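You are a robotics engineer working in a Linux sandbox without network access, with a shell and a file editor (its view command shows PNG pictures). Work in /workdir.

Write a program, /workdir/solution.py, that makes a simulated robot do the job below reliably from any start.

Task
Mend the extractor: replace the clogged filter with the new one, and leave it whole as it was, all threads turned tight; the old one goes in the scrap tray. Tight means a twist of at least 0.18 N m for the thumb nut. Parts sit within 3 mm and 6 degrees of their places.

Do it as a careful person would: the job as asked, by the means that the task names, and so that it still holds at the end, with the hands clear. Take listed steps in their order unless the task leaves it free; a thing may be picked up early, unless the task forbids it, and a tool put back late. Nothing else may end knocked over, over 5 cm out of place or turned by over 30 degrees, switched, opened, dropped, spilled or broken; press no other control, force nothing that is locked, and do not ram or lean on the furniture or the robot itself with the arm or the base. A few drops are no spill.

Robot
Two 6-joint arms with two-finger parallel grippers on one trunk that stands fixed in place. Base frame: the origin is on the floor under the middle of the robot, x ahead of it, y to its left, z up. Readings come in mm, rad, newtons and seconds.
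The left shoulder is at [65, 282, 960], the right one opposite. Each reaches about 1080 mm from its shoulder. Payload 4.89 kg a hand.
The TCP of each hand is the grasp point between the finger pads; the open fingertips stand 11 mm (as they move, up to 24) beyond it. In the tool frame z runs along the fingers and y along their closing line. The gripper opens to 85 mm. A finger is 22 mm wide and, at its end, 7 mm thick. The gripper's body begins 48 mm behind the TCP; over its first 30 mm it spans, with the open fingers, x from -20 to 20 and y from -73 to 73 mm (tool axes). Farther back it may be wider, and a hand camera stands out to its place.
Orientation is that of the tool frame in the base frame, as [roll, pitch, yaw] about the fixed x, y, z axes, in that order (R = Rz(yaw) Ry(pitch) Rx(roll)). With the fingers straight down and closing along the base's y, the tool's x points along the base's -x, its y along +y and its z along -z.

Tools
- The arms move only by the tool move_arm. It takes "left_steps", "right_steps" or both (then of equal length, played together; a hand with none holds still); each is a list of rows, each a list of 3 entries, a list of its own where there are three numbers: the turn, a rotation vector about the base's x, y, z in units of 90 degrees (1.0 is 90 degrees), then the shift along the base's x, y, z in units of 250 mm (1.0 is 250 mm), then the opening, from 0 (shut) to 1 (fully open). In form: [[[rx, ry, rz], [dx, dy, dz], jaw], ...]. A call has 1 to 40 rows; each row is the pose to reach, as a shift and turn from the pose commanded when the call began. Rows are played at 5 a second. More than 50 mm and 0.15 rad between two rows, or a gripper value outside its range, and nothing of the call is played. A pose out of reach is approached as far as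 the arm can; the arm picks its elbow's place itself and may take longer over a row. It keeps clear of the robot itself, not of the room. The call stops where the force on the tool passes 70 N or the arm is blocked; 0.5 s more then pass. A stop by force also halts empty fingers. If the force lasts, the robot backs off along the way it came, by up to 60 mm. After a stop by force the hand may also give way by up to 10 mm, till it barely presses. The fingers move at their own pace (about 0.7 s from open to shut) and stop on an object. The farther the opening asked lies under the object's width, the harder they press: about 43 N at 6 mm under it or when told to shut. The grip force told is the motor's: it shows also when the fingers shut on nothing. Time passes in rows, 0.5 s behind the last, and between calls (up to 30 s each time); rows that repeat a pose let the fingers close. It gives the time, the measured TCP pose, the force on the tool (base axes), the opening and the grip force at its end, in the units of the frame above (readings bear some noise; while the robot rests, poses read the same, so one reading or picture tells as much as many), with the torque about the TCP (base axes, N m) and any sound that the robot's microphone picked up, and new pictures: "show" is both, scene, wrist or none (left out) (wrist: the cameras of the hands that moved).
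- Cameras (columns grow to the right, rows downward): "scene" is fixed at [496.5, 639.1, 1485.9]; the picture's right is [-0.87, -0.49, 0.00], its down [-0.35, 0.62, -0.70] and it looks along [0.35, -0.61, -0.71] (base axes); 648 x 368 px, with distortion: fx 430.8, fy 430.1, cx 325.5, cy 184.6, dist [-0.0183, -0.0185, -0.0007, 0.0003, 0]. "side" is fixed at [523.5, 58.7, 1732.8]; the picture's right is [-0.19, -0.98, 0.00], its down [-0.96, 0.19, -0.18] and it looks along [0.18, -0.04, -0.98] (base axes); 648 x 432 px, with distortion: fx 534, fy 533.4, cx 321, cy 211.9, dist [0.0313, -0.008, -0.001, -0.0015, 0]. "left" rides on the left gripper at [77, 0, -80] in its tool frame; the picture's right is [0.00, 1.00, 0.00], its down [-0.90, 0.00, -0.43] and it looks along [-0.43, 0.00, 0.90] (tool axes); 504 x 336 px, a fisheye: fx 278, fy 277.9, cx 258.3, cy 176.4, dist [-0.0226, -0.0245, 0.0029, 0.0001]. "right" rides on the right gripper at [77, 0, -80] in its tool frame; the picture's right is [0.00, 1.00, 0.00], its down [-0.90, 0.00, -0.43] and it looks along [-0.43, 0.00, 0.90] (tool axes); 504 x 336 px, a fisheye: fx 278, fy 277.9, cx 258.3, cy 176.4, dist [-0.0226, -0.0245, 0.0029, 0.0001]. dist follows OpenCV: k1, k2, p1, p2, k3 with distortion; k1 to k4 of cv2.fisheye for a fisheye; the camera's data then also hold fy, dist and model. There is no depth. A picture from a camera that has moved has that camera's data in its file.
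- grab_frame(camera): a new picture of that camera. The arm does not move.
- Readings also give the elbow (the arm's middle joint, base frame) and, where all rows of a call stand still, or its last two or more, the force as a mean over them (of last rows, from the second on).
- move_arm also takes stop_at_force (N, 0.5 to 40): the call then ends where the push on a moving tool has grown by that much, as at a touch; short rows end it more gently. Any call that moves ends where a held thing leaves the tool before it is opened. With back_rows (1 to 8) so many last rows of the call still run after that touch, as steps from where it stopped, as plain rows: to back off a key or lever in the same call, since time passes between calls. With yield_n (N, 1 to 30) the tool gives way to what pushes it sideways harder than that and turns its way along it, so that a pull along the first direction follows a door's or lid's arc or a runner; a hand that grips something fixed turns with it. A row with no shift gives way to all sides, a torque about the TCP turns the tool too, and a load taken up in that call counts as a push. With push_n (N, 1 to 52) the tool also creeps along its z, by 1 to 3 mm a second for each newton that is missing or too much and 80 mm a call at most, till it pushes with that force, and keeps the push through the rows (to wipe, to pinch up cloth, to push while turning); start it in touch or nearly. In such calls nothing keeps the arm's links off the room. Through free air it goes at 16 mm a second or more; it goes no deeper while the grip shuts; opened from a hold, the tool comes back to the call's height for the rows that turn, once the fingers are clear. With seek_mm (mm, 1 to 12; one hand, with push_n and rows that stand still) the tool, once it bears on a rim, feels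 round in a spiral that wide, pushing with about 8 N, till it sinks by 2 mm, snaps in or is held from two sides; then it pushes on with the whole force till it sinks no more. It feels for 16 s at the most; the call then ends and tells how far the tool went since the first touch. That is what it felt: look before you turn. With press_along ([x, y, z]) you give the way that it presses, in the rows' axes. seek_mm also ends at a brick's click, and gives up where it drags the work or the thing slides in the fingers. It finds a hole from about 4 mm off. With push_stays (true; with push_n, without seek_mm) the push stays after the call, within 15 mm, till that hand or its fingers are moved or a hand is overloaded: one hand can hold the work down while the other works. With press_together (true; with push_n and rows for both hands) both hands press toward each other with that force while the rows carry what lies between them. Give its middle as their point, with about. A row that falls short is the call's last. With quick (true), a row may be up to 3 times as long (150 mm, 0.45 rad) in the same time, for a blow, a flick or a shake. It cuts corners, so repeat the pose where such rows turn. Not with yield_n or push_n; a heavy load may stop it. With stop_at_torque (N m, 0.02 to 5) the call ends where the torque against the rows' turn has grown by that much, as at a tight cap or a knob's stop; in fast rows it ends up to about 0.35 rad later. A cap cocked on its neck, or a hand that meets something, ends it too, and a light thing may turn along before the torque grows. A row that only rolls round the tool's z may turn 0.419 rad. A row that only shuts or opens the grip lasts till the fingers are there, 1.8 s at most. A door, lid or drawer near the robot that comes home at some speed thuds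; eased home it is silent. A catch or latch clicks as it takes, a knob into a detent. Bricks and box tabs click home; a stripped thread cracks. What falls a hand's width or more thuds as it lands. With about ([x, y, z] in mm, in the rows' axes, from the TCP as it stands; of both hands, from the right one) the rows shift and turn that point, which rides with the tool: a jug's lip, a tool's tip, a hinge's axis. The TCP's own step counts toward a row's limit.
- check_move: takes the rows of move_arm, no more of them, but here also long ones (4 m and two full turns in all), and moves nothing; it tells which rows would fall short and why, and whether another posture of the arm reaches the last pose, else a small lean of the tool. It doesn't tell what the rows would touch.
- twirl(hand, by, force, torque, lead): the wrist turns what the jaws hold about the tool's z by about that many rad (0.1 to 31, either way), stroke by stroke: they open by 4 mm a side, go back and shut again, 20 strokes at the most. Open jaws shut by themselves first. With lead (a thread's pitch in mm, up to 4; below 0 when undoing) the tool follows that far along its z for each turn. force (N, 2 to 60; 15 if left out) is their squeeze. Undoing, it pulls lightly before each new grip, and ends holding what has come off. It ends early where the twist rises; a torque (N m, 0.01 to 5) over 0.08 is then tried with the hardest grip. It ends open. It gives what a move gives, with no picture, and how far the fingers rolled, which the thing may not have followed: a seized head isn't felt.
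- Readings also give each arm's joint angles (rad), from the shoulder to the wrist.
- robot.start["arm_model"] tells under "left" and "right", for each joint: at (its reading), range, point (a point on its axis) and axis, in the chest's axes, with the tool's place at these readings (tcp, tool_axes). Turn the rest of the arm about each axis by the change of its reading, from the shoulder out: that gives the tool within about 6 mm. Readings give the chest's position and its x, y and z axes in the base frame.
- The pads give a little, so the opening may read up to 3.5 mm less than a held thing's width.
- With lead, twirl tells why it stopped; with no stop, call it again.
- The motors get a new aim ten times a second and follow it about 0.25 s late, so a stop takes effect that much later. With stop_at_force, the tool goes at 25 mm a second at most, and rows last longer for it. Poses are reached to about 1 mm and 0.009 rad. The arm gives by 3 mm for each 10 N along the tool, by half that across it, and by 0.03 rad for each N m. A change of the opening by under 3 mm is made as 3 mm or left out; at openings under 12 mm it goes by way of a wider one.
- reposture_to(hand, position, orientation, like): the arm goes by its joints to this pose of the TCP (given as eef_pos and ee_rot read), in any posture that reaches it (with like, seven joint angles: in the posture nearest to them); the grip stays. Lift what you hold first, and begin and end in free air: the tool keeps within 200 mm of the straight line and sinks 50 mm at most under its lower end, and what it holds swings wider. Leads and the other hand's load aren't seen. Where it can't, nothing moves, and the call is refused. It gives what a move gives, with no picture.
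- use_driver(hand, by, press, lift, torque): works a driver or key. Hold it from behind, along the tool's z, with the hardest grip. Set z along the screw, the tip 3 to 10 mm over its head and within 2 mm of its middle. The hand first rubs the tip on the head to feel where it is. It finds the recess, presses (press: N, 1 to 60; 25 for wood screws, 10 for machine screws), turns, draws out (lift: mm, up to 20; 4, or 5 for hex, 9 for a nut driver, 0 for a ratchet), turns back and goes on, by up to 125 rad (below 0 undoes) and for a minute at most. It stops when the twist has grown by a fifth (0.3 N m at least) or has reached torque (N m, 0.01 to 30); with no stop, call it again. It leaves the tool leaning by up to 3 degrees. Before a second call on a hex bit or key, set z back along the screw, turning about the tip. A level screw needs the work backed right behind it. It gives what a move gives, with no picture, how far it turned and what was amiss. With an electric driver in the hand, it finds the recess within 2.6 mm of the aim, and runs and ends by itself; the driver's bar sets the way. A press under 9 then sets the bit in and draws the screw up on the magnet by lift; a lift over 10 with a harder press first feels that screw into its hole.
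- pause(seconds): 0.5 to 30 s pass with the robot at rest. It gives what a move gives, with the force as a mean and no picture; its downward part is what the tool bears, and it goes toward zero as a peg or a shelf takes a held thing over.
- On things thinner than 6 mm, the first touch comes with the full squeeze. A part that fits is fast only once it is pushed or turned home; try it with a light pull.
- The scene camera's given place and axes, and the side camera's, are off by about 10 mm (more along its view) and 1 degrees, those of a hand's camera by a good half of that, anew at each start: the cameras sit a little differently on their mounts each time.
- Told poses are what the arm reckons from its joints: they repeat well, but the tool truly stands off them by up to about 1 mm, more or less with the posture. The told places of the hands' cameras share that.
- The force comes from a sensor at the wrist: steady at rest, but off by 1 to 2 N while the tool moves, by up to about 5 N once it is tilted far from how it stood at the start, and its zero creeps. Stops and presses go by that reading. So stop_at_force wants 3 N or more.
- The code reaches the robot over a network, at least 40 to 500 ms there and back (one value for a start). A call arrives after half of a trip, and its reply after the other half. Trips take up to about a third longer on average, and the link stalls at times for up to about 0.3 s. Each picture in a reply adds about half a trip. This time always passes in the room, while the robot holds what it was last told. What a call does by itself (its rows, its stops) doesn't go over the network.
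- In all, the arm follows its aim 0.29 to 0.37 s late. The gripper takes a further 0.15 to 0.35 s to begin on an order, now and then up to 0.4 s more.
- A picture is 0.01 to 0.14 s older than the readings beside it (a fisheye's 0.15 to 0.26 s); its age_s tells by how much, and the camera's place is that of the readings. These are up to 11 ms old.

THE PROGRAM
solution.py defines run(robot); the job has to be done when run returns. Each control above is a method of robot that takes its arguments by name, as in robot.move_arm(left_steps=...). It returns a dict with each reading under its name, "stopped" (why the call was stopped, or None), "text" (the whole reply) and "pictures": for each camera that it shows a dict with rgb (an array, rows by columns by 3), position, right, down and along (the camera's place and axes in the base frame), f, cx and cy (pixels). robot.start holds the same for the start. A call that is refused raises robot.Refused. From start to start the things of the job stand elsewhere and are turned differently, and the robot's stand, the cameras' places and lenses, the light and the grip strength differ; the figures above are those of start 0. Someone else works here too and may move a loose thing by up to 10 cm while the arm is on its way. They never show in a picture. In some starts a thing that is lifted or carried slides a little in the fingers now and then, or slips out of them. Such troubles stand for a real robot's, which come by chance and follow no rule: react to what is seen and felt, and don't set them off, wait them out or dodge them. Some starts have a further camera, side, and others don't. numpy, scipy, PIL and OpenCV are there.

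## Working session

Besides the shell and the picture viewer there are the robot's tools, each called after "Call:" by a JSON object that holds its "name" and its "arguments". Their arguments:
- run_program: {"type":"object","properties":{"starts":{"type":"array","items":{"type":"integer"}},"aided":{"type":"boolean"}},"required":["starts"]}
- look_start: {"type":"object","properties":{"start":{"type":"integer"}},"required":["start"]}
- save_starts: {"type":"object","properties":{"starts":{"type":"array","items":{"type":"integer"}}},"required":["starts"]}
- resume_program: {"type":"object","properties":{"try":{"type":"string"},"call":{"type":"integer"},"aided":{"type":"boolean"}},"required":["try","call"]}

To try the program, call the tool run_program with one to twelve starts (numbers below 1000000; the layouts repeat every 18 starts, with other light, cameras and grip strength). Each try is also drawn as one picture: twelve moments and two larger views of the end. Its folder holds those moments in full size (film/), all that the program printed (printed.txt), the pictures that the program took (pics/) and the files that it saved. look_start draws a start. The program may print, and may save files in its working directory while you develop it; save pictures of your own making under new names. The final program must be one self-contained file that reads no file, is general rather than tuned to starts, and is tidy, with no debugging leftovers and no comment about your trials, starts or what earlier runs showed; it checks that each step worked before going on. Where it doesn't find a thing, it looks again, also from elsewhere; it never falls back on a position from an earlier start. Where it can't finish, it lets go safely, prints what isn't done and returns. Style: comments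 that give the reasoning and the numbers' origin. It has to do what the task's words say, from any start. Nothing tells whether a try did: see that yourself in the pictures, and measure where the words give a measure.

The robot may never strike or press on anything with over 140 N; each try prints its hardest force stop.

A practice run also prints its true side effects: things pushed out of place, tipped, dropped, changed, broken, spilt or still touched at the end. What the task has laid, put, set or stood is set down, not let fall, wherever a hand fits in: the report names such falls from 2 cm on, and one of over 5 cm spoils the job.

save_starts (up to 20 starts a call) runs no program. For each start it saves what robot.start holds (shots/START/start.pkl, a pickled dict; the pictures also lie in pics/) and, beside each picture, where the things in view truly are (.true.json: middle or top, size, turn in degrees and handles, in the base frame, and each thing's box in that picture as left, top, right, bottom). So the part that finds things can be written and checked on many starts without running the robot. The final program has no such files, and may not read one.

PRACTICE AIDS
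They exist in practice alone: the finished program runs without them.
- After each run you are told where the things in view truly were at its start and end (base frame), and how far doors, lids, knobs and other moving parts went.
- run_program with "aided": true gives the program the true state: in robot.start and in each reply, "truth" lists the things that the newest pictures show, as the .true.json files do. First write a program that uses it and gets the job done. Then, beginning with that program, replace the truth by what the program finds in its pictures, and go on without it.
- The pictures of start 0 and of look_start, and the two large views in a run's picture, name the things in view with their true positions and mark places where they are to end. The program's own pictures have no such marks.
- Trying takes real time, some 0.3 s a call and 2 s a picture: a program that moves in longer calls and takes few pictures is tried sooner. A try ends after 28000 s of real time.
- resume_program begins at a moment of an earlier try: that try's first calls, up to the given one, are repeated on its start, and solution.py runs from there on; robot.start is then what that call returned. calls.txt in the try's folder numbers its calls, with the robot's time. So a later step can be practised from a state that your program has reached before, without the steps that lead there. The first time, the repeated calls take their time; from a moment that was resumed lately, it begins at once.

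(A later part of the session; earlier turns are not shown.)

View /workdir/dev/g.png

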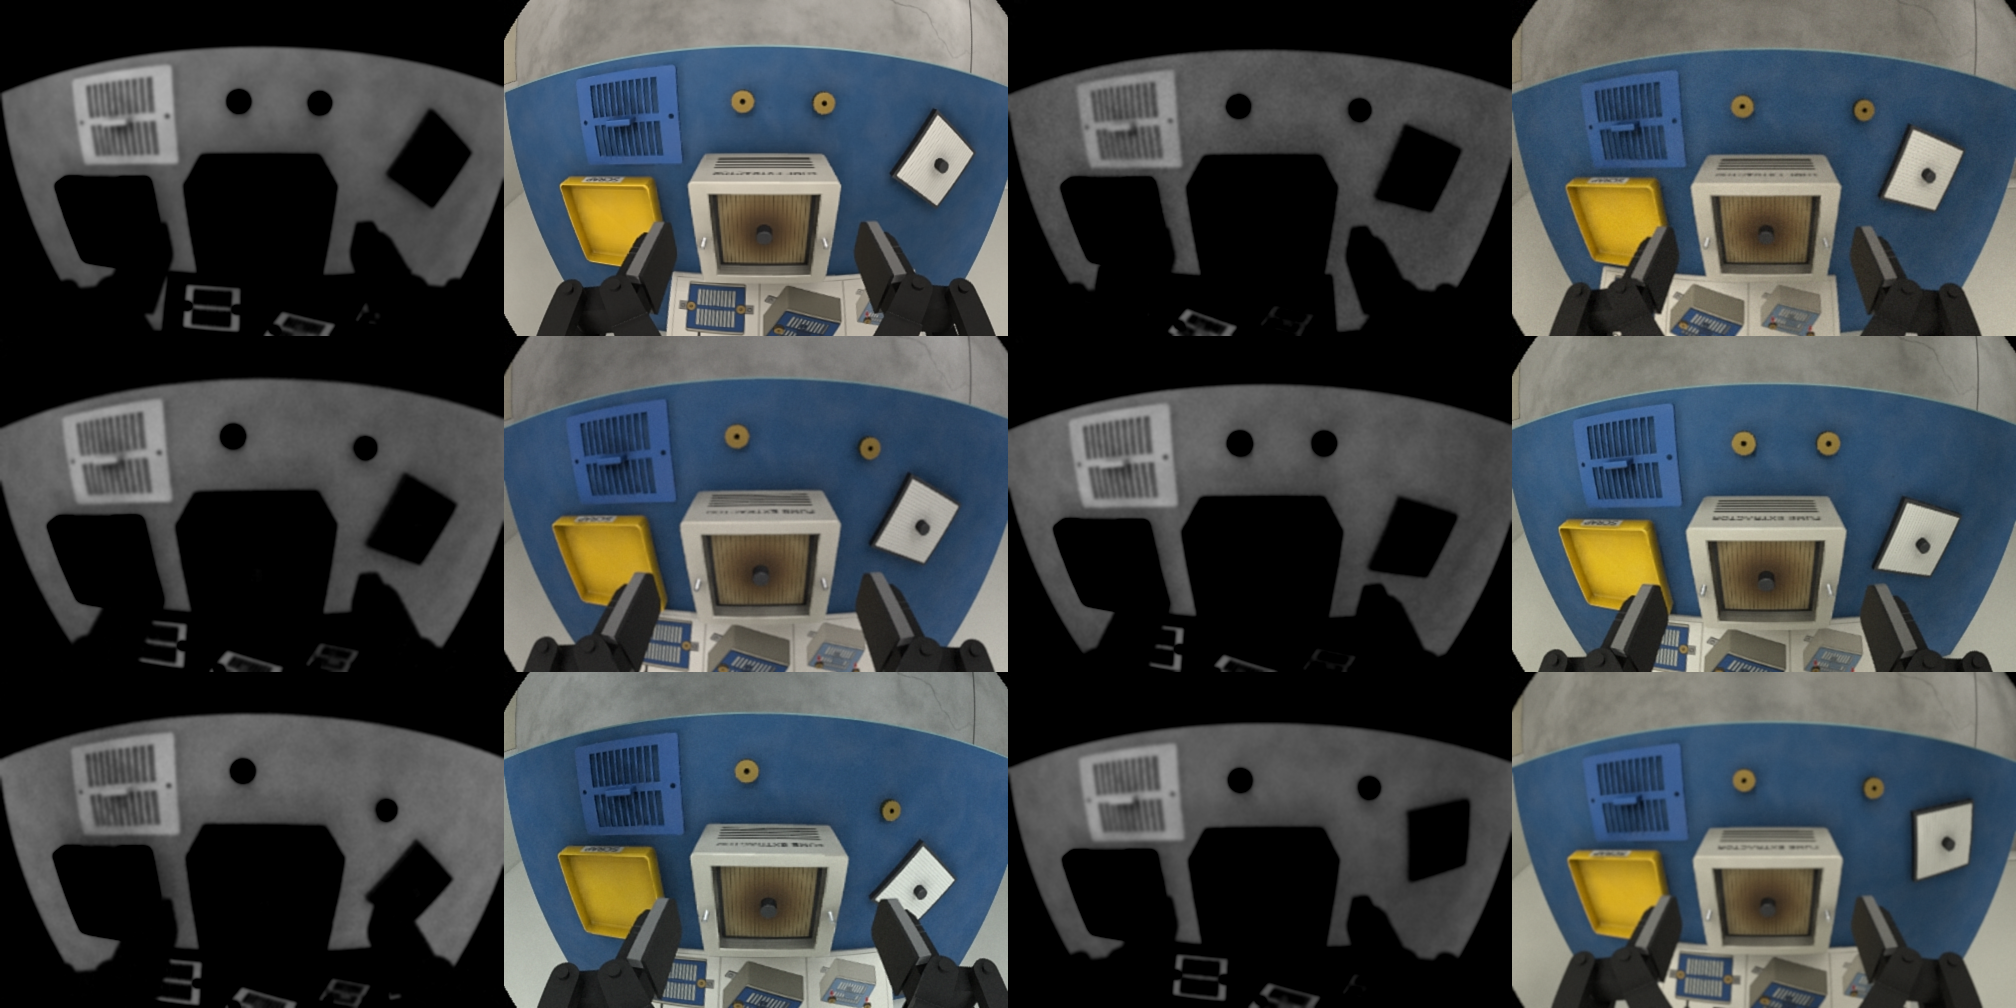

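```bash
cd /workdir; ls; wc -l dev/sol.py dev/tail.py; sed -n 1,420p dev/sol.py
```

```text
__pycache__
dev
pics
runs
shots
solution.py
start0
 1021 dev/sol.py
   59 dev/tail.py
 1080 total
"""Replaces the clogged filter of a fume extractor.

The order is the leaflet's, backward and then forward: thumb nuts off, grille off, old
filter into the scrap tray, new filter in, grille on, thumb nuts on and tight.

The parts fit with about 1 mm to spare, while a hand camera may sit 10 mm off its told
place. So each hand first calibrates its camera on the extractor. From then on a part is
measured just before it is gripped and again in the fingers just before it is put down,
is lowered by touch, and is looked at once more after the fingers have let go.

Lengths are in mm, angles in degrees unless said otherwise, and poses are 4x4 matrices.
"""
import itertools

import cv2
import numpy as np
from scipy.optimize import least_squares
from scipy.spatial.transform import Rotation

# The extractor. Heights count from its rim, on which the grille lies. The figures are
# measured in rectified close-ups and by touch.
HOUSING = np.array([75.0, 68.0])  # half its length and half its width
BENCH = -80.0
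WELL_FLOOR = -30.0
GRILLE_TOP = 4.0
THREAD_START = 9.7      # where a nut's underside rests on the stud before it is turned
STUD_TIP = 16.0
STUD = 65.5             # from the middle to either stud
PITCH = 1.0             # of the M6 thread
TRAY_FLOOR = 4.0        # over the bench

USUAL_BENCH_Z = 740.0   # only the middle of the first search; the height is then measured
TRAVEL = 68.0           # TCP height at which a held part clears studs and handle by 10 mm
TIGHT = 0.3             # N m: the 0.18 asked for, with room for the sensor's 0.03 error
TOUCH = 5.0             # N: safely over the 2 N that the sensor is off in motion


class Miss(Exception):
    """An attempt went wrong; looking and trying again may mend it."""


class Stuck(Exception):
    """The job can't be carried on."""


# ------------------------------------------------------------------------------ poses

def pose(x=0.0, y=0.0, z=0.0, yaw=0.0):
    """A level pose."""
    c, s = np.cos(np.radians(yaw)), np.sin(np.radians(yaw))
    return np.array([[c, -s, 0, x], [s, c, 0, y], [0, 0, 1, z], [0, 0, 0, 1.0]])


def nudge(six):
    """The pose made of a shift and a rotation vector."""
    T = np.eye(4)
    T[:3, :3] = Rotation.from_rotvec(six[3:], degrees=True).as_matrix()
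    T[:3, 3] = six[:3]
    return T


def difference(T, start):
    """The shift and the rotation vector, in base axes, that lead from start to T."""
    turn = Rotation.from_matrix(T[:3, :3] @ start[:3, :3].T).as_rotvec(degrees=True)
    return T[:3, 3] - start[:3, 3], turn


def between(T, other, share):
    """The pose so far along the way from T to the other."""
    shift, turn = difference(other, T)
    return pose(*(T[:3, 3] + share * shift)) @ nudge([0, 0, 0, *(share * turn)]) @ pose(*-T[:3, 3]) @ T


def fingers_down(x, y, z, yaw=0.0, lean=0.0):
    """A tool pose; lean swings the fingertips away from the side that the camera is on."""
    return pose(x, y, z, yaw) @ nudge([0, 0, 0, 0, -lean, 0]) @ np.diag([-1.0, 1, -1, 1])


def raised(T, height):
    return pose(z=height) @ T


def inv(T):
    return np.linalg.inv(T)


def apply(T, points):
    return np.asarray(points, float) @ T[:3, :3].T + T[:3, 3]


def yaw_of(T):
    """Read off the y axis, which for a tool is the closing line and stays level."""
    return np.degrees(np.arctan2(-T[0, 1], T[1, 1]))


def tilt_of(T):
    return np.degrees(np.arccos(np.clip(T[2, 2], -1, 1)))


def wrap(angle, period):
    return (angle + period / 2) % period - period / 2


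def apart(T, other):
    """The level distance between two poses."""
    return np.linalg.norm(T[:2, 3] - other[:2, 3])


def fingertip(gap):
    """How far the fingertips stand beyond the TCP: 24 shut, 22.2 at a gap of 40, 11 open."""
    return 24.0 - 13.0 * (max(gap, 0.0) / 85.0) ** 2.6


# ------------------------------------------------------------------------------ parts

def rectangle(x0, x1, y0, y1, sign=1, corner=3.0, step=2.5):
    """Edge points (x, y, nx, ny); the normals point outward, or inward for a sign of -1."""
    def along(a, b):
        return np.linspace(a + corner, b - corner, max(1, round((b - a - 2 * corner) / step) + 1))
    return ([(x, y, 0, n * sign) for x in along(x0, x1) for y, n in ((y0, -1), (y1, 1))]
            + [(x, y, n * sign, 0) for y in along(y0, y1) for x, n in ((x0, -1), (x1, 1))])


def circle(radius, count, sign=1):
    angles = np.arange(count) * 2 * np.pi / count
    return [(radius * c, radius * s, c * sign, s * sign)
            for c, s in zip(np.cos(angles), np.sin(angles))]


def grille_edges():
    """A 150 x 124 plate; nine 3 mm bars and a 10 mm cross bar divide its 100 mm window."""
    bars = np.arange(-40.0, 41.0, 10.0)
    slots = zip([-50.0, *(bars + 1.5)], [*(bars - 1.5), 50.0])
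    return (rectangle(-75, 75, -62, 62, corner=7, step=2)
            + [edge for x0, x1 in slots for y0, y1 in ((-50, -5), (5, 50))
               for edge in rectangle(x0, x1, y0, y1, -1, corner=2.5, step=5)])


class Part:
    """A thing known by the edges of a flat face. Its origin is the middle of its underside.

    top: that face's height.  mixes: blends of red, green and blue, in one of which the face
    outshines what borders it by at least contrast grey levels a pixel.  period: the turn
    after which it looks the same, 0 if it is round.  least: the lowest believable search
    score.  agree: the share of its edges that have to fit.  rough: how uneven they are.
    wall: the depth of the side walls below the face, if they are of its colour.
    width, floor, height: the width of what is gripped, and the heights of its foot and top.
    half: half the length and width of the whole.
    tint: the range of (red - blue) / (red + blue) on the face.
    """

    def __init__(self, name, edges, top, mixes, contrast, period, least, half, agree=0.8,
                 rough=0.0, wall=0.0, width=0.0, floor=0.0, height=0.0, tint=(-1.0, 1.0)):
        edges = np.array(edges, float)
        self.points = np.column_stack([edges[:, :2], np.full(len(edges), top)])
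        self.normals = np.column_stack([edges[:, 2:], np.zeros(len(edges))])
        self.radius = np.hypot(edges[:, 0], edges[:, 1]).max()
        self.name, self.top, self.mixes = name, top, np.array(mixes, np.float32)
        self.contrast, self.period, self.least, self.half = contrast, period, least, np.array(half)
        self.agree, self.rough, self.wall = agree, rough, wall
        self.width, self.floor, self.height, self.tint = width, floor, height, tint

    def turns(self, spread=180.0):
        """Turns to try, 3 degrees apart: the worst misfit is then 2 mm at the part's rim."""
        spread = min(spread, self.period / 2)
        return np.arange(-spread, spread + 0.1, 3.0)


# Blue less green sets the grille off even from the blue bench. Seen at a slant, its handle
# and the nuts hide up to a quarter of its edges.
GRILLE = Part("grille", grille_edges(), 4.0, [(0, -1, 1)], 2.0, 180, 0.3, (75, 62), agree=0.65,
              wall=4.0, width=8.0, floor=4.0, height=24.0)
# Red less blue marks brass, and red alone brass that glares white. The rim is knurled.
NUT = Part("thumb nut", circle(12.7, 40) + circle(2.8, 12, -1), 15.0, [(1, 0, -1), (1, 0, 0)],
           4.0, 0, 0.6, (13, 13), agree=0.7, rough=0.6, width=26.0, height=15.0)
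# A filter is known by the 100 mm medium in its dark frame: white if new, brown if clogged.
NEW_FILTER, OLD_FILTER = (
    Part(name, rectangle(-50, 50, -50, 50), 12.0, [(0.5, 0.5, 0)], 4.0, 90, 0.45, (55, 55),
         width=18.0, floor=12.0, height=27.0, tint=tint)
    for name, tint in (("new filter", (-1.0, 0.19)), ("clogged filter", (0.19, 1.0))))
TRAY = Part("scrap tray", rectangle(-80, 80, -75, 75, corner=10), 28.0, [(1, 0, -1)], 8.0, 180,
            0.5, (80, 75), agree=0.7, rough=1.5, tint=(0.3, 1.0))


# --------------------------------------------------------------------------- pictures

class View:
    """A hand camera's picture, with the tool's pose and opening when it was taken."""

    def __init__(self, picture, tool, mount, gap, screen=None):
        self.lens, self.tool, self.camera, self.gap = picture, tool, tool @ mount, gap
        self.screen = screen  # a part in the way, and its pose
        self.rgb = picture["rgb"].astype(np.float32)
        # Blur acts on linear light and sharpening on grey levels; with an exponent between
        # the two, an edge's steepest point leans least toward either side.
        self.linear = 255 * (self.rgb / 255) ** 1.4

    def pixels(self, points, camera=None):
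        """Where points of the base frame fall in the picture, by OpenCV's fisheye model."""
        camera = self.camera if camera is None else camera
        x, y, z = np.moveaxis(apply(inv(camera), points), -1, 0)
        radius = np.hypot(x, y) + 1e-9
        angle = np.minimum(np.arctan2(radius, z), 1.5)
        scale = angle * np.polyval([*self.lens["dist"][::-1], 1.0], angle ** 2) / radius
        return np.stack([self.lens["f"] * x * scale + self.lens["cx"],
                         self.lens["fy"] * y * scale + self.lens["cy"]], -1)

    def shows(self, points):
        """Which points lie in the picture and not behind the hand's own fingers."""
        u, v = np.moveaxis(self.pixels(points), -1, 0)
        rows, columns = self.rgb.shape[:2]
        shown = (u > 3) & (u < columns - 4) & (v > 3) & (v < rows - 4)
        # The lens's image circle ends 55 degrees off its axis.
        shown &= np.hypot(u - self.lens["cx"], v - self.lens["cy"]) < 0.96 * self.lens["f"]
        eye = apply(inv(self.tool), self.camera[:3, 3])
        ray = apply(inv(self.tool), points) - eye
        for face in (12.0, 0.0, -12.0):  # slices through the 22 mm wide fingers
            along = (face - eye[0]) / np.minimum(ray[..., 0], -1e-6)
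            out = np.abs(eye[1] + along * ray[..., 1]) - self.gap / 2
            back = fingertip(self.gap) + 2 - (eye[2] + along * ray[..., 2])
            thickness = 10 + 0.3 * back + np.maximum(0, back - 35)  # the links spread out
            shown &= ~((along < 1) & (back > 0) & (out > -2) & (out < thickness))
        if self.screen:
            part, T = self.screen
            eye = apply(inv(T), self.camera[:3, 3])
            ray = apply(inv(T), points) - eye
            for height in (0, part.top):
                through = eye + ray * (height - eye[2]) / np.minimum(ray[..., 2:], -1e-6)
                shown &= np.any(np.abs(through[..., :2]) > part.half + 3, -1)
        return shown


def sample(image, pixels):
    pixels = pixels.astype(np.float32)
    return cv2.remap(image, pixels[..., 0], pixels[..., 1], cv2.INTER_CUBIC,
                     borderMode=cv2.BORDER_REPLICATE)


def plane_grid(frame, half, step):
    """Points of a frame's xy plane; x runs down the rows and y along the columns."""
    xs, ys = (np.arange(-round(h / step), round(h / step) + 1) * step for h in half)
    x, y = np.meshgrid(xs, ys, indexing="ij")
    return apply(frame, np.stack([x, y, np.zeros_like(x)], -1))


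def search(view, part, mix, frames, reach, turns, count=1):
    """The best separate matches for a part lying in the plane of any of the frames.

    The picture is flattened onto the plane of the part's face. A match's score is the share
    of the part's edges that meet a colour step of the right direction there, so neither
    the light's strength nor its colour matters.
    """
    step = 1.0 if reach < 40 or part.radius < 20 else 2.0  # mm a cell
    rim = int(part.radius / step) + 2
    half = (round(reach / step) + rim) * step
    image = view.rgb @ mix
    kernels = []
    for turn in turns:
        kernel = np.zeros((2 * rim + 1, 2 * rim + 1, 3), np.float32)
        cells = np.round(apply(pose(yaw=turn), part.points)[:, :2] / step).astype(int) + rim
        weights = apply(pose(z=1, yaw=turn), part.normals) / len(cells)
        np.add.at(kernel, tuple(cells.T), weights)
        kernels.append((turn, kernel[..., :2].copy(), kernel[..., 2].copy()))
    matches = []
    for frame in frames:
        grid = plane_grid(frame @ pose(z=part.top), (half, half), step)
        shown = view.shows(grid).astype(np.float32)
        flat = cv2.GaussianBlur(sample(image, view.pixels(grid)), (0, 0), 1.0)
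        slope = -np.stack(np.gradient(flat), -1)
        slope *= (shown / (np.linalg.norm(slope, axis=-1) + part.contrast / 2))[..., None]
        for turn, normals, presence in kernels:
            seen = cv2.matchTemplate(shown, presence, cv2.TM_CCORR)
            # The floor of 0.6 keeps a mostly hidden part from scoring well.
            scores = cv2.matchTemplate(slope, normals, cv2.TM_CCORR) / np.maximum(seen, 0.6)
            for _ in range(count):
                cell = np.unravel_index(scores.argmax(), scores.shape)
                x, y = (np.array(cell) - np.array(scores.shape) // 2) * step
                matches.append((scores[cell], frame @ pose(x, y, 0, turn)))
                cv2.circle(scores, (int(cell[1]), int(cell[0])), rim, -1.0, -1)
    best = []
    for score, T in sorted(matches, key=lambda match: -match[0]):
        if score > part.least and all(apart(T, other) > part.radius for other in best):
            best.append(T)
    return best[:count]


class Edges:
    """The steepest colour steps within span mm of the edges of a part at pose T."""

    def __init__(self, view, part, mix, T, span):
        points, normals = apply(T, part.points), part.normals @ T[:3, :3].T
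        # A side wall that faces the camera smears the step, so such edges are left out.
        sight = view.camera[:3, 3] - points
        smear = part.wall * np.sum(sight * normals, 1) / np.abs(sight @ T[:3, 2])
        use = (smear < 0.4) & view.shows(points + span * normals)
        use &= view.shows(points - span * normals)

        at = view.pixels(points)
        tangent = view.pixels(points + np.cross(T[:3, 2], normals)) - at
        tangent /= np.linalg.norm(tangent, axis=1, keepdims=True) + 1e-9
        across = tangent[:, ::-1] * [1, -1]
        per_mm = np.sum((view.pixels(points + normals) - at) * across, 1)
        across *= np.sign(per_mm)[:, None]
        limit = np.clip(span * np.abs(per_mm), 1.5, 10.0)

        offsets = np.arange(-12.0, 12.1, 0.5)
        line = at[:, None] + offsets[:, None] * across[:, None]
        image = view.linear @ mix
        level = np.mean([sample(image, line + k * tangent[:, None]) for k in (-1, 0, 1)], 0)
        slope = (level[:, :-4] + level[:, 1:-3] - level[:, 3:-1] - level[:, 4:]) / 3
        offsets = offsets[2:-2]
        peak = np.where(np.abs(offsets) <= limit[:, None], slope, -np.inf).argmax(1)
        before, top, after = (slope[np.arange(len(at)), peak + k] for k in (-1, 0, 1))
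        good = use & (top > part.contrast) & (top >= before) & (top >= after)
        # The vertex of the parabola through the three slopes around the peak.
        shift = offsets[peak] + 0.25 * (after - before) / np.maximum(2 * top - before - after, 1e-6)

        self.view, self.sought = view, max(use.sum(), 0.25 * len(use))
        self.points, self.found = part.points[good], (at + shift[:, None] * across)[good]
        self.across = (across / np.maximum(1, part.rough * np.abs(per_mm))[:, None])[good]

    def errors(self, T, camera=None):
        """How far, in pixels, the steps lie from the edges of the part at pose T."""
        return np.sum((self.view.pixels(apply(T, self.points), camera) - self.found)
                      * self.across, 1)


def solve(residuals, start):
    """Least squares in which edges over half a pixel off count less and less."""
    return start + least_squares(lambda step: residuals(start + step), np.zeros(len(start)),
                                 loss="cauchy", f_scale=0.5, max_nfev=25).x


def refine(view, part, mix, start, slack):
    """Fits a part's pose to its edges, or gives None if too few of them then agree.

    slack tells how far each of the six freedoms is likely to be off. A seventh unknown is
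    the glow, in pixels, by which bright faces look wider than they are.
    """
    scale, x, T = np.append(slack, 0.3), np.zeros(7), start
    for span in (3.0, 1.5, 1.0):
        edges = Edges(view, part, mix, T, span + part.rough)

        def residuals(x):
            *six, glow = x * scale
            return np.append(edges.errors(start @ nudge(six)) + glow, 0.3 * x)

        x = solve(residuals, x)
        T = start @ nudge((x * scale)[:6])
    return T if np.sum(np.abs(edges.errors(T)) < 1) > part.agree * edges.sought else None


def tint(view, part, T):
    """How much redder than blue the part's face is, taken a little inside its edges."""
    points = apply(T, part.points * [0.85, 0.85, 1])
    red, _, blue = np.median(sample(view.rgb, view.pixels(points[view.shows(points)])[None])[0], 0)
    return (red - blue) / (red + blue + 1)


def detect(view, part, frames, reach, spread=180.0, count=1, slack=(5, 5, 5, 3, 3, 3)):
    """The poses, best first, at which the picture shows the part near the frames."""
    for mix in part.mixes:
        fits = [refine(view, part, mix, T, slack)
                for T in search(view, part, mix, frames, reach, part.turns(spread), count)]
        yield from (T for T in fits
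                    if T is not None and part.tint[0] < tint(view, part, T) < part.tint[1])


def along_pleats(view, T):
    """A filter's pose, turned by a quarter if need be, so that its pleats run along x."""
    grid = plane_grid(T @ pose(z=NEW_FILTER.top), (44, 44), 0.5)
    medium = view.shows(grid) & (np.linalg.norm(grid - grid.mean((0, 1)), axis=-1) > 28)
    flat = cv2.GaussianBlur(sample(view.rgb[..., 1], view.pixels(grid)), (0, 0), 1.0)
    along_x, along_y = (np.abs(slope)[medium].mean() for slope in np.gradient(flat))
    return T if along_x < along_y else T @ pose(yaw=90)


# ---------------------------------------------------------------------------- one arm

class Hand:
    """An arm with its gripper and camera."""

    def __init__(self, robot, name):
        self.robot, self.name, self.reading = robot, name, robot.start
        self.side = 1 if name == "left" else -1
        self.shoulder = np.add(robot.start["arm_model"][name]["point"][0],
                               robot.start["chest position"])
        self.rest = fingers_down(560, 400 * self.side, 1060)  # out of the other arm's way
        self.aim, self.jaw = self.tool, 85.0  # the pose and the opening last commanded
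        self.mount = np.eye(4)  # the camera in the tool frame, as specified
        self.mount[:3, :3] = np.array([[0, 1, 0], [-0.9026, 0, -0.4305], [-0.4305, 0, 0.9026]]).T
        self.mount[:3, 3] = 77, 0, -80
        self.rim = None   # the extractor's pose, as this arm reckons it; x runs along the studs
        self.part = None  # what is held,
        self.hold = None  # its pose in the tool frame,
        self.home = None  # and a place where it can be put down

    @property
    def tool(self):
        T = np.eye(4)
        T[:3, :3] = Rotation.from_euler("xyz", self.reading[f"{self.name}_ee_rot"]).as_matrix()
        T[:3, 3] = self.reading[f"{self.name}_eef_pos"]
        return T

    @property
    def gap(self):
        return self.reading[f"{self.name}_finger_gap"]

    def posture(self, T):
        """For a tool pose: the reach left over, the arm's bearing and the last joint's roll.

        From the arm model: the wrist is 242 behind the TCP, 134 to the inside of the arm's
        plane and 100 beyond the end of the 425 + 392 long arm.
        """
        wrist = apply(T, [0, 0, -242]) - self.shoulder
        bearing = (np.arctan2(wrist[1], wrist[0])
                   + self.side * np.arcsin(134 / max(np.hypot(wrist[0], wrist[1]), 134)))
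        normal = np.array([-np.sin(bearing), np.cos(bearing), 0])
        outward = np.cross(T[:3, 2], normal)
        end = wrist - normal * (wrist @ normal) - 100 * outward / np.linalg.norm(outward)
```

```bash
cd /workdir; sed -n 420,900p dev/sol.py
```

```text
        end = wrist - normal * (wrist @ normal) - 100 * outward / np.linalg.norm(outward)
        bearing = np.degrees(bearing)
        return 817 - np.linalg.norm(end), bearing, wrap(yaw_of(T) - bearing, 360)

    def reaches(self, T):
        """With 6 mm to spare for corrections, and 15 degrees short of the roll's stop."""
        spare, _, roll = self.posture(T)
        return spare > 6 and abs(roll) < 160

    def within_reach(self, T, distance):
        """The pose, swung toward the shoulder until it is in easy reach.

        It swings about the point so far beyond the TCP, which thus stays in the picture.
        """
        pivot = pose(*apply(T, [0, 0, distance]))
        axis = np.cross([0, 0, 1], self.shoulder - pivot[:3, 3])
        axis /= np.linalg.norm(axis)
        for angle in range(0, 31, 2):
            swung = pivot @ nudge([0, 0, 0, *(angle * axis)]) @ inv(pivot) @ T
            swung[2, 3] = T[2, 3]
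            if self.posture(swung)[0] > 15:
                return swung
        return self.drawn_in(swung)

    def drawn_in(self, T):
        """The pose, shifted toward the shoulder until it is in reach."""
        while self.posture(T)[0] < 6:
            inward = self.shoulder[:2] - T[:2, 3]
            T = pose(*(5 * inward / np.linalg.norm(inward))) @ T
        return T

    def play(self, poses, touch=None):
        """One move_arm call through the poses; tells whether a touch ended it."""
        rows = []
        for T in poses:
            shift, turn = difference(T, self.aim)
            rows.append([(turn / 90).tolist(), (shift / 250).tolist(), self.jaw / 85])
        options = {"stop_at_force": touch} if touch else {}
        self.reading = self.robot.move_arm(**{f"{self.name}_steps": rows}, **options)
        stop = self.reading["stopped"]
        # Rows count from the commanded pose, which the robot doesn't tell. The joints stick
        # about 0.3 mm off it, so the reckoning is only drawn part of the way to each reading.
        off = np.linalg.norm(self.tool[:3, 3] - poses[-1][:3, 3])
        self.aim = between(poses[-1], self.tool, 1.0 if stop or off > 3 else 0.3)
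        if self.part and self.gap < self.part.width - 4.5:  # the pads give by 3.5 at most
            name, self.part = self.part.name, None
            raise Miss(f"the {name} slipped out of the fingers")
        if (stop and not touch) or (off > 6 and not stop):
            raise Miss(f"the {self.name} arm fell short: {stop or 'out of reach'}")
        return bool(stop)

    def move(self, target, speed=40.0, touch=None):
        """Straight to a pose at speed mm a row; tells whether a touch of so many N ended it."""
        start = self.aim
        # The turn about the vertical goes the way round that avoids the roll's stop.
        swing = sum(self.posture(target)[1:]) - sum(self.posture(start)[1:])
        shift = target[:3, 3] - start[:3, 3]
        _, tilt = difference(pose(yaw=-swing) @ target, start)
        count = int(max(np.linalg.norm(shift) / speed, (abs(swing) + np.linalg.norm(tilt)) / 8)) + 1
        poses = []
        for share in np.arange(1, count + 1) / count:
            T = pose(yaw=swing * share) @ nudge([0, 0, 0, *(tilt * share)]) @ start
            T[:3, 3] = start[:3, 3] + shift * share
            poses.append(T)
        poses.append(target)  # one row at rest, for the arm follows 0.3 s late
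        size = 40 if abs(swing) < 140 else 18  # a rotation vector can't pass half a turn
        return any(self.play(poses[first:first + size], touch)
                   for first in range(0, len(poses), size))

    def lower(self, target, speed=5.0):
        """A move that should meet nothing, but is close to things."""
        if self.move(target, speed, TOUCH):
            raise Miss(f"the {self.name} hand met something in its way")

    def travel(self, target, level, speed=40.0):
        """Up to the level and across to the target, or to over it if it lies lower."""
        if self.aim[2, 3] < level - 4:
            self.move(self.drawn_in(raised(self.aim, level - self.aim[2, 3])), speed / 2)
        self.move(raised(target, max(0.0, level - target[2, 3])), speed)

    def set_jaw(self, opening):
        self.jaw = opening
        self.play([self.aim] * 3)

    def let_go(self):
        opening, self.part = self.part.width + 14, None
        self.set_jaw(opening)

    def twirl(self, by, force, torque):
        """Turns a nut by up to so many rad; gives why it stopped, or an empty text."""
        self.reading = self.robot.twirl(hand=self.name, by=by, force=force, torque=torque,
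                                        lead=float(np.sign(by)) * PITCH)
        self.aim, self.jaw = self.tool, self.gap
        return self.reading["stopped"] or ""

    def look(self):
        picture = self.robot.grab_frame(camera=self.name)["pictures"][self.name]
        screen = (self.part, self.tool @ self.hold) if self.part else None
        return View(picture, self.tool, self.mount, self.gap, screen)

    def check_hold(self):
        """Measures anew how the part sits in the fingers.

        The pads fix it along their closing line and nearly so in roll. It can slide along
        them and swing about that line.
        """
        view, part = self.look(), self.part
        view.screen = None
        for swings in ([0], [-5, 5, -10, 10, -16, 16, -24, 24]):
            pivot = pose(z=fingertip(0) - 7)  # the middle of the pads' contact
            frames = [view.tool @ pivot @ nudge([0, 0, slide, 0, swing, 0]) @ inv(pivot) @ self.hold
                      for swing in swings for slide in (-3, 0, 3, 6, 9)]
            for T in detect(view, part, frames, 12, spread=12, slack=(3, 3, 3, 2, 2, 3)):
                self.hold = inv(view.tool) @ T
                return
        raise Miss(f"the {part.name} isn't to be seen in the fingers")


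# ---------------------------------------------------------------------------- the job

# Corners of the gripper's links, body and camera in the tool frame, for clearance checks.
HAND_HULL = np.array([(x, y, -20) for x in (-15, 15) for y in (-45, 0, 45)]
                     + [(x, y, -48) for x in (-20, 20) for y in (-73, -36, 0, 36, 73)]
                     + [(x, y, -55) for x in (55, 105) for y in (-30, 0, 30)], float)

# Offsets (x, y, height, turn) for a part that catches on an edge; the fits take about 1 mm.
FEEL_AROUND = ([(0, 0, 0, 0)] * 2
               + [(0.9 * x, 0.9 * y, 0, 0) for x, y in ((1, 0), (-1, 0), (0, 1), (0, -1))]
               + [(0, 0, 0, 0.7), (0, 0, 0, -0.7)]
               + [(x, y, 0, 0) for x, y in itertools.product((1.1, -1.1), repeat=2)])


class Job:
    def __init__(self, robot):
        self.hands = [Hand(robot, "left"), Hand(robot, "right")]
        self.rim = pose(z=USUAL_BENCH_Z - BENCH)
        self.places = {}  # where the loose parts were last seen
        self.pleats = 0.0  # their direction in the old filter, from the line of the studs

    @property
    def level(self):
        return self.rim[2, 3] + TRAVEL

    @property
    def bench(self):
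        return self.rim[2, 3] + BENCH

    # ---- moving about

    def retire(self, hand):
        if np.linalg.norm(hand.tool[:3, 3] - hand.rest[:3, 3]) > 20:
            hand.travel(hand.rest, self.level)

    def go(self, hand, target):
        """Takes one hand somewhere, after sending the other out of its way."""
        for other in self.hands:
            if other is not hand:
                self.retire(other)
        hand.travel(target, self.level, 25.0 if hand.part else 40.0)

    def handiest(self, T):
        """The hand that is busy, or else the one with the most reach to spare over a place."""
        return max(self.hands, key=lambda hand: (hand.part is not None,
                                                 hand.posture(fingers_down(*T[:3, 3]))[0]))

    def look_from(self, hand, x, y, z, height, yaw=0.0):
        """A picture with the TCP so high over a point, but not under the level of travel."""
        height = max(height, self.level - z)
        hand.jaw = 0.0 if hand.part else 85.0
        self.go(hand, hand.within_reach(fingers_down(x, y, z + height, yaw), height))
        return hand.look()

    def clear_of_housing(self, tool):
        hull = apply(inv(self.rim) @ tool, HAND_HULL)
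        inside = np.all(np.abs(hull[:, :2]) < HOUSING + 6, 1) & (hull[:, 2] < GRILLE_TOP + 4)
        return not inside.any()

    # ---- finding the extractor

    def find_extractor(self):
        """Two nuts with the grille between them; their spacing in the picture gives the height."""
        plane = USUAL_BENCH_Z - BENCH + GRILLE_TOP
        for x, y in ((720, 0), (720, 220), (720, -220), (600, 0), (820, 120), (820, -120)):
            hand = self.handiest(pose(x, y, plane))
            view = self.look_from(hand, x, y, plane, 180)
            eye = view.camera[:3, 3]
            nuts = [nut for mix in NUT.mixes
                    for nut in search(view, NUT, mix, [pose(x + 80, y, plane)], 330, [0], count=10)]
            for pair in itertools.combinations(nuts, 2):
                a, b = (apply(nut, [0, 0, NUT.top]) for nut in pair)
                scale = 2 * STUD / max(np.linalg.norm(a - b), 1.0)
                if not 0.7 < scale < 1.3:
                    continue
                middle = eye + scale * ((a + b) / 2 - eye) - [0, 0, NUT.top + GRILLE_TOP]
                guess = pose(*middle, np.degrees(np.arctan2(*(a - b)[1::-1])) % 180)
                for T in detect(view, GRILLE, [raised(guess, h) for h in (-6, 0, 6)], 8, spread=3):
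                    self.rim = pose(*T[:3, 3], yaw_of(T))
                    return
        raise Stuck("the extractor isn't to be seen")

    def calibrate(self, hand):
        """Fits the camera's mount and the extractor's pose to several views of the grille.

        Rolling the tool reveals the camera's place across the tool's axis, and shifting it
        the camera's own roll. Its place along that axis follows from the grille's height.
        """
        x, y, z = self.rim[:3, 3]
        sights = []
        for dx, dy, height, yaw in ((0, 0, 130, 0), (0, 65, 70, -85), (0, 65, 70, 0), (40, 0, 70, 0),
                                    (0, -65, 70, 0), (0, -65, 70, 85)):
            view = self.look_from(hand, x + dx, y + dy, z, height, yaw)
            frames = [raised(self.rim, h) for h in range(-21, 22, 3)]
            sights += [Edges(view, GRILLE, GRILLE.mixes[0], T, 1.0)
                       for T in detect(view, GRILLE, frames, 25, spread=3)]
        if len(sights) < 5:
            raise Miss(f"the {hand.name} camera saw the grille in only {len(sights)} views")

        def unpack(x):
            return hand.mount @ nudge(x[:6]), self.rim @ pose(x[6], x[7], 0, x[8])

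        def residuals(x):  # x[9] is the glow; the mount is told to about 8 mm and 1 degree
            mount, rim = unpack(x)
            return np.concatenate([edges.errors(rim, edges.view.tool @ mount) + x[9]
                                   for edges in sights] + [x[:6] / [8, 8, 8, 1, 1, 1]])

        x = solve(residuals, least_squares(residuals, np.zeros(10)).x)
        if np.median(np.abs(residuals(x))) > 0.6:  # pixels; a sound fit leaves about 0.2
            raise Miss(f"the {hand.name} camera's views don't agree")
        hand.mount, hand.rim = unpack(x)

    def feel_grille(self, hand):
        """Finds the rim's true height by a touch of the fingertips on the grille's cross bar."""
        hand.jaw = 64.0  # 14 mm clear of the handle, and as much of the nuts
        top = fingers_down(*self.rim[:3, 3], yaw_of(self.rim) - 90)
        top = raised(top, GRILLE_TOP + fingertip(hand.jaw))
        self.go(hand, top)
        hand.lower(raised(top, 22))  # the uncalibrated camera may be 15 mm out
        if not hand.move(raised(top, -22), 1.0, TOUCH):
            raise Miss("the fingers didn't feel the grille")
        self.rim[2, 3] = hand.tool[2, 3] - fingertip(hand.gap) - GRILLE_TOP

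    def survey(self):
        self.find_extractor()
        first = self.handiest(self.rim)
        self.feel_grille(first)
        for hand in sorted(self.hands, key=lambda hand: hand is not first):
            self.persist(self.calibrate, hand)
        self.rim = first.rim

    # ---- finding loose parts and room for them

    def sightings(self, view, part, near, reach, heights):
        """The parts of a kind that the view shows, nearest first, lying on anything level."""
        frames = [pose(*near[:2, 3], height, yaw_of(near)) for height in heights]
        found = list(detect(view, part, frames, reach, count=4 if part is NUT else 2))
        if part is NUT:
            # Nuts on the studs aren't loose, and those beyond the extractor are the leaflet's.
            found = [T for T in found if not self.on_stud(T) and T[0, 3] < self.rim[0, 3] + 120]
        return sorted(found, key=lambda T: apart(T, near))

    def on_stud(self, T):
        x, y, z = apply(inv(self.rim), T[:3, 3])
        return np.hypot(abs(x) - STUD, y) < 8 and z > -10

    def find(self, part, near=None):
        """Looks for a part where it was last, then all over the bench from several sides."""
        spots = [(pose(dx, dy, BENCH) @ self.rim, 230, yaw) for dx, dy, yaw in (
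            (-110, 0, 0), (-60, 200, -30), (-60, -200, 30), (30, 120, -90), (30, -120, 90),
            (-60, 330, 0), (-60, -330, 0))]
        if near is not None:
            spots.insert(0, (near, 140, 0))
        for heights in ([], self.bench + np.arange(10.0, 101.0, 10.0))[:1 if part is TRAY else 2]:
            for over, height, yaw in spots:
                hand = self.handiest(over)
                view = self.look_from(hand, *over[:3, 3], height, yaw)
                for T in self.sightings(view, part, over, 1.3 * height, [over[2, 3], *heights]):
                    return T, view
        raise Stuck(f"the {part.name} isn't to be seen")

    def room_on_bench(self, hand):
        """Looks for bare bench; gives a function that allots places on it."""
        x, y, z = self.rim[:3, 3]
        view = self.look_from(hand, x - 130, y, z, 200)
        step = 3.0
        grid = plane_grid(self.rim @ pose(z=BENCH), (420, 260), step)
        red, _, blue = np.moveaxis(sample(cv2.blur(view.rgb, (3, 3)), view.pixels(grid)), -1, 0)
        bare = view.shows(grid) & (blue - red > 0.17 * (blue + red))  # grey gives under 0.1
        # The grille is blue too: rule out what is seen through the plane of its top.
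        eye = view.camera[:3, 3]
        through = apply(inv(self.rim), eye + (grid - eye) * (eye[2] - z) / (eye[2] - self.bench))
        bare &= np.any(np.abs(through[..., :2]) > HOUSING + 5, -1)
        bare = bare.astype(np.uint8)

        def allot(half, margin, near, usable):
            """The nearest usable place of that half size, with up to margin mm around it."""
            size = 2 * np.ceil(np.array(half) / step).astype(int) + 1
            fits = cv2.erode(bare, np.ones(size, np.uint8), borderValue=0)
            spare = cv2.distanceTransform(fits, cv2.DIST_L2, 3) * step
            cost = np.linalg.norm(grid - near[:3, 3], axis=-1) - 12 * np.minimum(spare, margin)
            for i, j in np.argwhere(fits)[np.argsort(cost[fits > 0])][::5]:
                place = pose(*grid[i, j], yaw_of(self.rim))
                if usable(place):
                    di, dj = size // 2 + 3
                    bare[max(i - di, 0):i + di + 1, max(j - dj, 0):j + dj + 1] = 0
                    return place
            raise Stuck("there is no room on the bench")

        return allot

    def parking(self, hand, stud=None):
        """A place for the grille or, leaving that one free, for the nut of a stud."""
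        allot = self.room_on_bench(hand)
        place = allot((78, 65), 14, self.rim, lambda T: self.plan(GRILLE, self.rim, [T]))
        if stud is not None:  # the room of the open fingers, well away from the bench's edge
            place = allot((32, 32), 30, stud, lambda T: self.plan(NUT, T, [stud], [hand]))
        return place

    # ---- gripping, carrying and putting down

    def plan(self, part, start, goals, hands=None):
        """The easiest (hand, grip, goal) that takes a part from start to one of the goals.

        A grip is the tool's pose in the part's frame. Leaning it adds reach, but a nut has
        to be held on the tool's axis. The grille's handle is flat; the others are round.
        """
        options = []
        for hand, lean, yaw, goal in itertools.product(
                hands or self.hands, [0] if part is NUT else range(0, 31, 5),
                (0, 180) if part is GRILLE else range(0, 360, 15), goals):
            # The lower corner of the 22 mm wide fingertips stays 1.5 mm over the floor.
            tips = part.floor + 1.5 + 11 * np.sin(np.radians(lean))
            grip = fingers_down(0, 0, tips, yaw, lean) @ pose(z=-fingertip(0))
            ends = [start @ grip, goal @ grip]
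            if all(hand.reaches(T) and hand.reaches(raised(T, max(self.level - T[2, 3], 0)))
                   and self.clear_of_housing(T) for T in ends):
                spare, _, roll = np.array([hand.posture(T) for T in ends]).T
                cost = 8 * lean + 0.2 * np.abs(roll).sum() - min(spare.min(), 60)
                options.append((cost, hand, grip, goal))
        return min(options, key=lambda option: option[0])[1:] if options else None

    def pick(self, part, T, goals, hands=None):
        """Grips a part that was seen at T; gives the hand and the goal that suits its grip."""
        plan = self.plan(part, T, goals, hands)
        if not plan:
            raise Miss(f"the {part.name} is out of reach")
        hand, grip, goal = plan
        hover = part.height - part.floor + 12
        hand.jaw = part.width + 18
        self.go(hand, raised(T @ grip, hover))
        # It is looked at again on the way down, for someone may have moved it meanwhile.
        for height in (hover + 30, hover):
            T = self.confirm(hand, part, T)
            if hand.aim[2, 3] > (T @ grip)[2, 3] + height:
                hand.move(raised(T @ grip, height), 25)
        if not self.in_well(T):  # from low down the rim would hide it
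            T = self.confirm(hand, part, T)
        hand.move(raised(T @ grip, hover - 6))
        if hand.move(T @ grip, 3.0, TOUCH):
            if hand.tool[2, 3] > (T @ grip)[2, 3] + 5:
                raise Miss(f"the fingers met something on their way to the {part.name}")
            hand.move(raised(hand.aim, 2.5))
        hand.set_jaw(0.0)
        if abs(hand.gap - part.width) > 3.5:
            hand.set_jaw(part.width + 18)
            raise Miss(f"the fingers didn't get hold of the {part.name}")
        hand.part, hand.hold, hand.home = part, inv(hand.tool) @ T, T
        return hand, goal

    def in_well(self, T):
        return apart(T, self.rim) < 3 and abs(T[2, 3] - self.rim[2, 3] - WELL_FLOOR) < 3

    def confirm(self, hand, part, T):
        """A closer look at a part that should be at T."""
        slack = (5, 5, 5, 3, 3, 3)
        if part is NUT and abs(T[2, 3] - self.bench) < 8:  # too small to show its height well
            T, slack = pose(*T[:2, 3], self.bench, yaw_of(T)), (5, 5, 0.1, 0.01, 0.01, 0.01)
        for fit in detect(hand.look(), part, [T], 14, 6, slack=slack):
            return fit
        raise Miss(f"the {part.name} is no longer where it was seen")

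    def put(self, hand, goal, depth=0.0):
        """Carries the held part over its goal, lowers it by touch and lets go.

        depth is how far it has to slide down into a close fit.
        """
        part = hand.part
        self.go(hand, goal @ inv(hand.hold))
        for offset in FEEL_AROUND if depth else FEEL_AROUND[:2]:
            # It may slide in the fingers at any time, so they are checked at each height.
            for height in (depth + 12, depth + 4) if depth else (12,):
                hand.check_hold()
                target = goal @ pose(*offset) @ inv(hand.hold)
                hand.lower(raised(target, height))
            touched = hand.move(raised(target, -6), 1.5, TOUCH)
            # A nut that has caught on the stud's chamfer stands 3.5 mm high or more.
            if touched and hand.tool[2, 3] - target[2, 3] < (2.2 if depth else 4):
                hand.let_go()
                return
            hand.move(raised(target, depth + 14), 8)
        raise Miss(f"the {part.name} doesn't go down into its place")

    def put_aside(self, hand):
        """Lowers whatever is held at its home until it touches, and lets go."""
        target = hand.drawn_in(hand.home @ inv(hand.hold))
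        self.go(hand, target)
        hand.move(raised(target, -10), 3.0, TOUCH)
        hand.let_go()

    def recover(self):
        """Leaves both hands empty and lifted."""
        for hand in self.hands:
            try:
                if hand.part:
                    self.put_aside(hand)
            except Miss as miss:
                print(f"  {miss}")
            if not hand.part and hand.tool[2, 3] < self.level - 2:
                hand.set_jaw(max(hand.jaw, hand.gap + 10, 20.0) if hand.gap < 70 else 85.0)
                hand.move(hand.drawn_in(raised(hand.aim, self.level - hand.aim[2, 3])), 15)

    def persist(self, attempt, *arguments):
        for _ in range(5):
            try:
                return attempt(*arguments)
            except Miss as miss:
                print(f"  {miss}; trying again")
                self.recover()
        raise Stuck("five attempts failed")

    def lies_at(self, hand, part, goal, tolerance):
        """Looks whether a part that has been let go lies at its goal; gives its pose."""
        view = self.look_from(hand, *goal[:3, 3], 110)
        for T in detect(view, part, [goal], 14, 6):
            error = inv(goal) @ T
            if np.linalg.norm(error[:3, 3]) < tolerance and tilt_of(error) < 2.5:
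                return T
        raise Miss(f"the {part.name} doesn't lie in its place")

    # ---- the thumb nuts

    def stud(self, end, hand=None, height=GRILLE_TOP):
        return (hand.rim if hand else self.rim) @ pose(end * STUD, 0, height)

    def nut_height(self, hand, end):
        """How far over the grille the nut on a stud stands; None if there is none."""
        seat = self.stud(end, hand)
        self.go(hand, fingers_down(*seat[:2, 3], self.level))
        frames = [raised(seat, h) for h in (0, 4, 8, 12)]
        # The stud fixes its place, so the slanting view tells its height.
        view = hand.look()
        for mix in NUT.mixes:
            for T in search(view, NUT, mix, frames, 1, [0]):
                fit = refine(view, NUT, mix, pose(*seat[:2, 3], T[2, 3]), (0.1, 0.1, 5, 0.01, 0.01, 0.01))
                if fit is not None:
                    return fit[2, 3] - seat[2, 3]
        return None

    def straddle(self, hand, end, height):
        """Stands the open fingers upright around the stud, their tips height over the grille."""
        seat = self.stud(end, hand)
        target = fingers_down(*seat[:2, 3], seat[2, 3] + fingertip(0) + height, yaw_of(hand.aim))
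        if not hand.reaches(target):  # twirl may have left the roll near its stop
            target = target @ pose(yaw=20 * np.sign(hand.posture(target)[2]))
        hand.lower(target)

    def unscrew(self, hand, end, height):
        """Turns the nut, which stands so high, off its stud and ends holding it."""
        seat = self.stud(end, hand)
        for _ in range(8):  # a call gives two turns or more, and the thread has seven
            self.straddle(hand, end, height + 1.5)
            stop = hand.twirl(-31, 40, 1.0)
            if hand.gap < NUT.width + 3:
                hand.part, hand.jaw = NUT, 0.0
                hand.hold = inv(hand.tool) @ pose(*apply(hand.tool, [0, 0, 26]), yaw_of(hand.tool))
                if not hand.move(raised(hand.aim, 14), 3.0, 10):
                    return
                hand.let_go()  # the thread still holds it
            elif stop:
                raise Miss(f"the thumb nut doesn't turn: {stop}")
            height = min(hand.tool[2, 3] - fingertip(0) - 1.5 - seat[2, 3], THREAD_START - GRILLE_TOP)
        raise Miss("the thumb nut doesn't come off")
```

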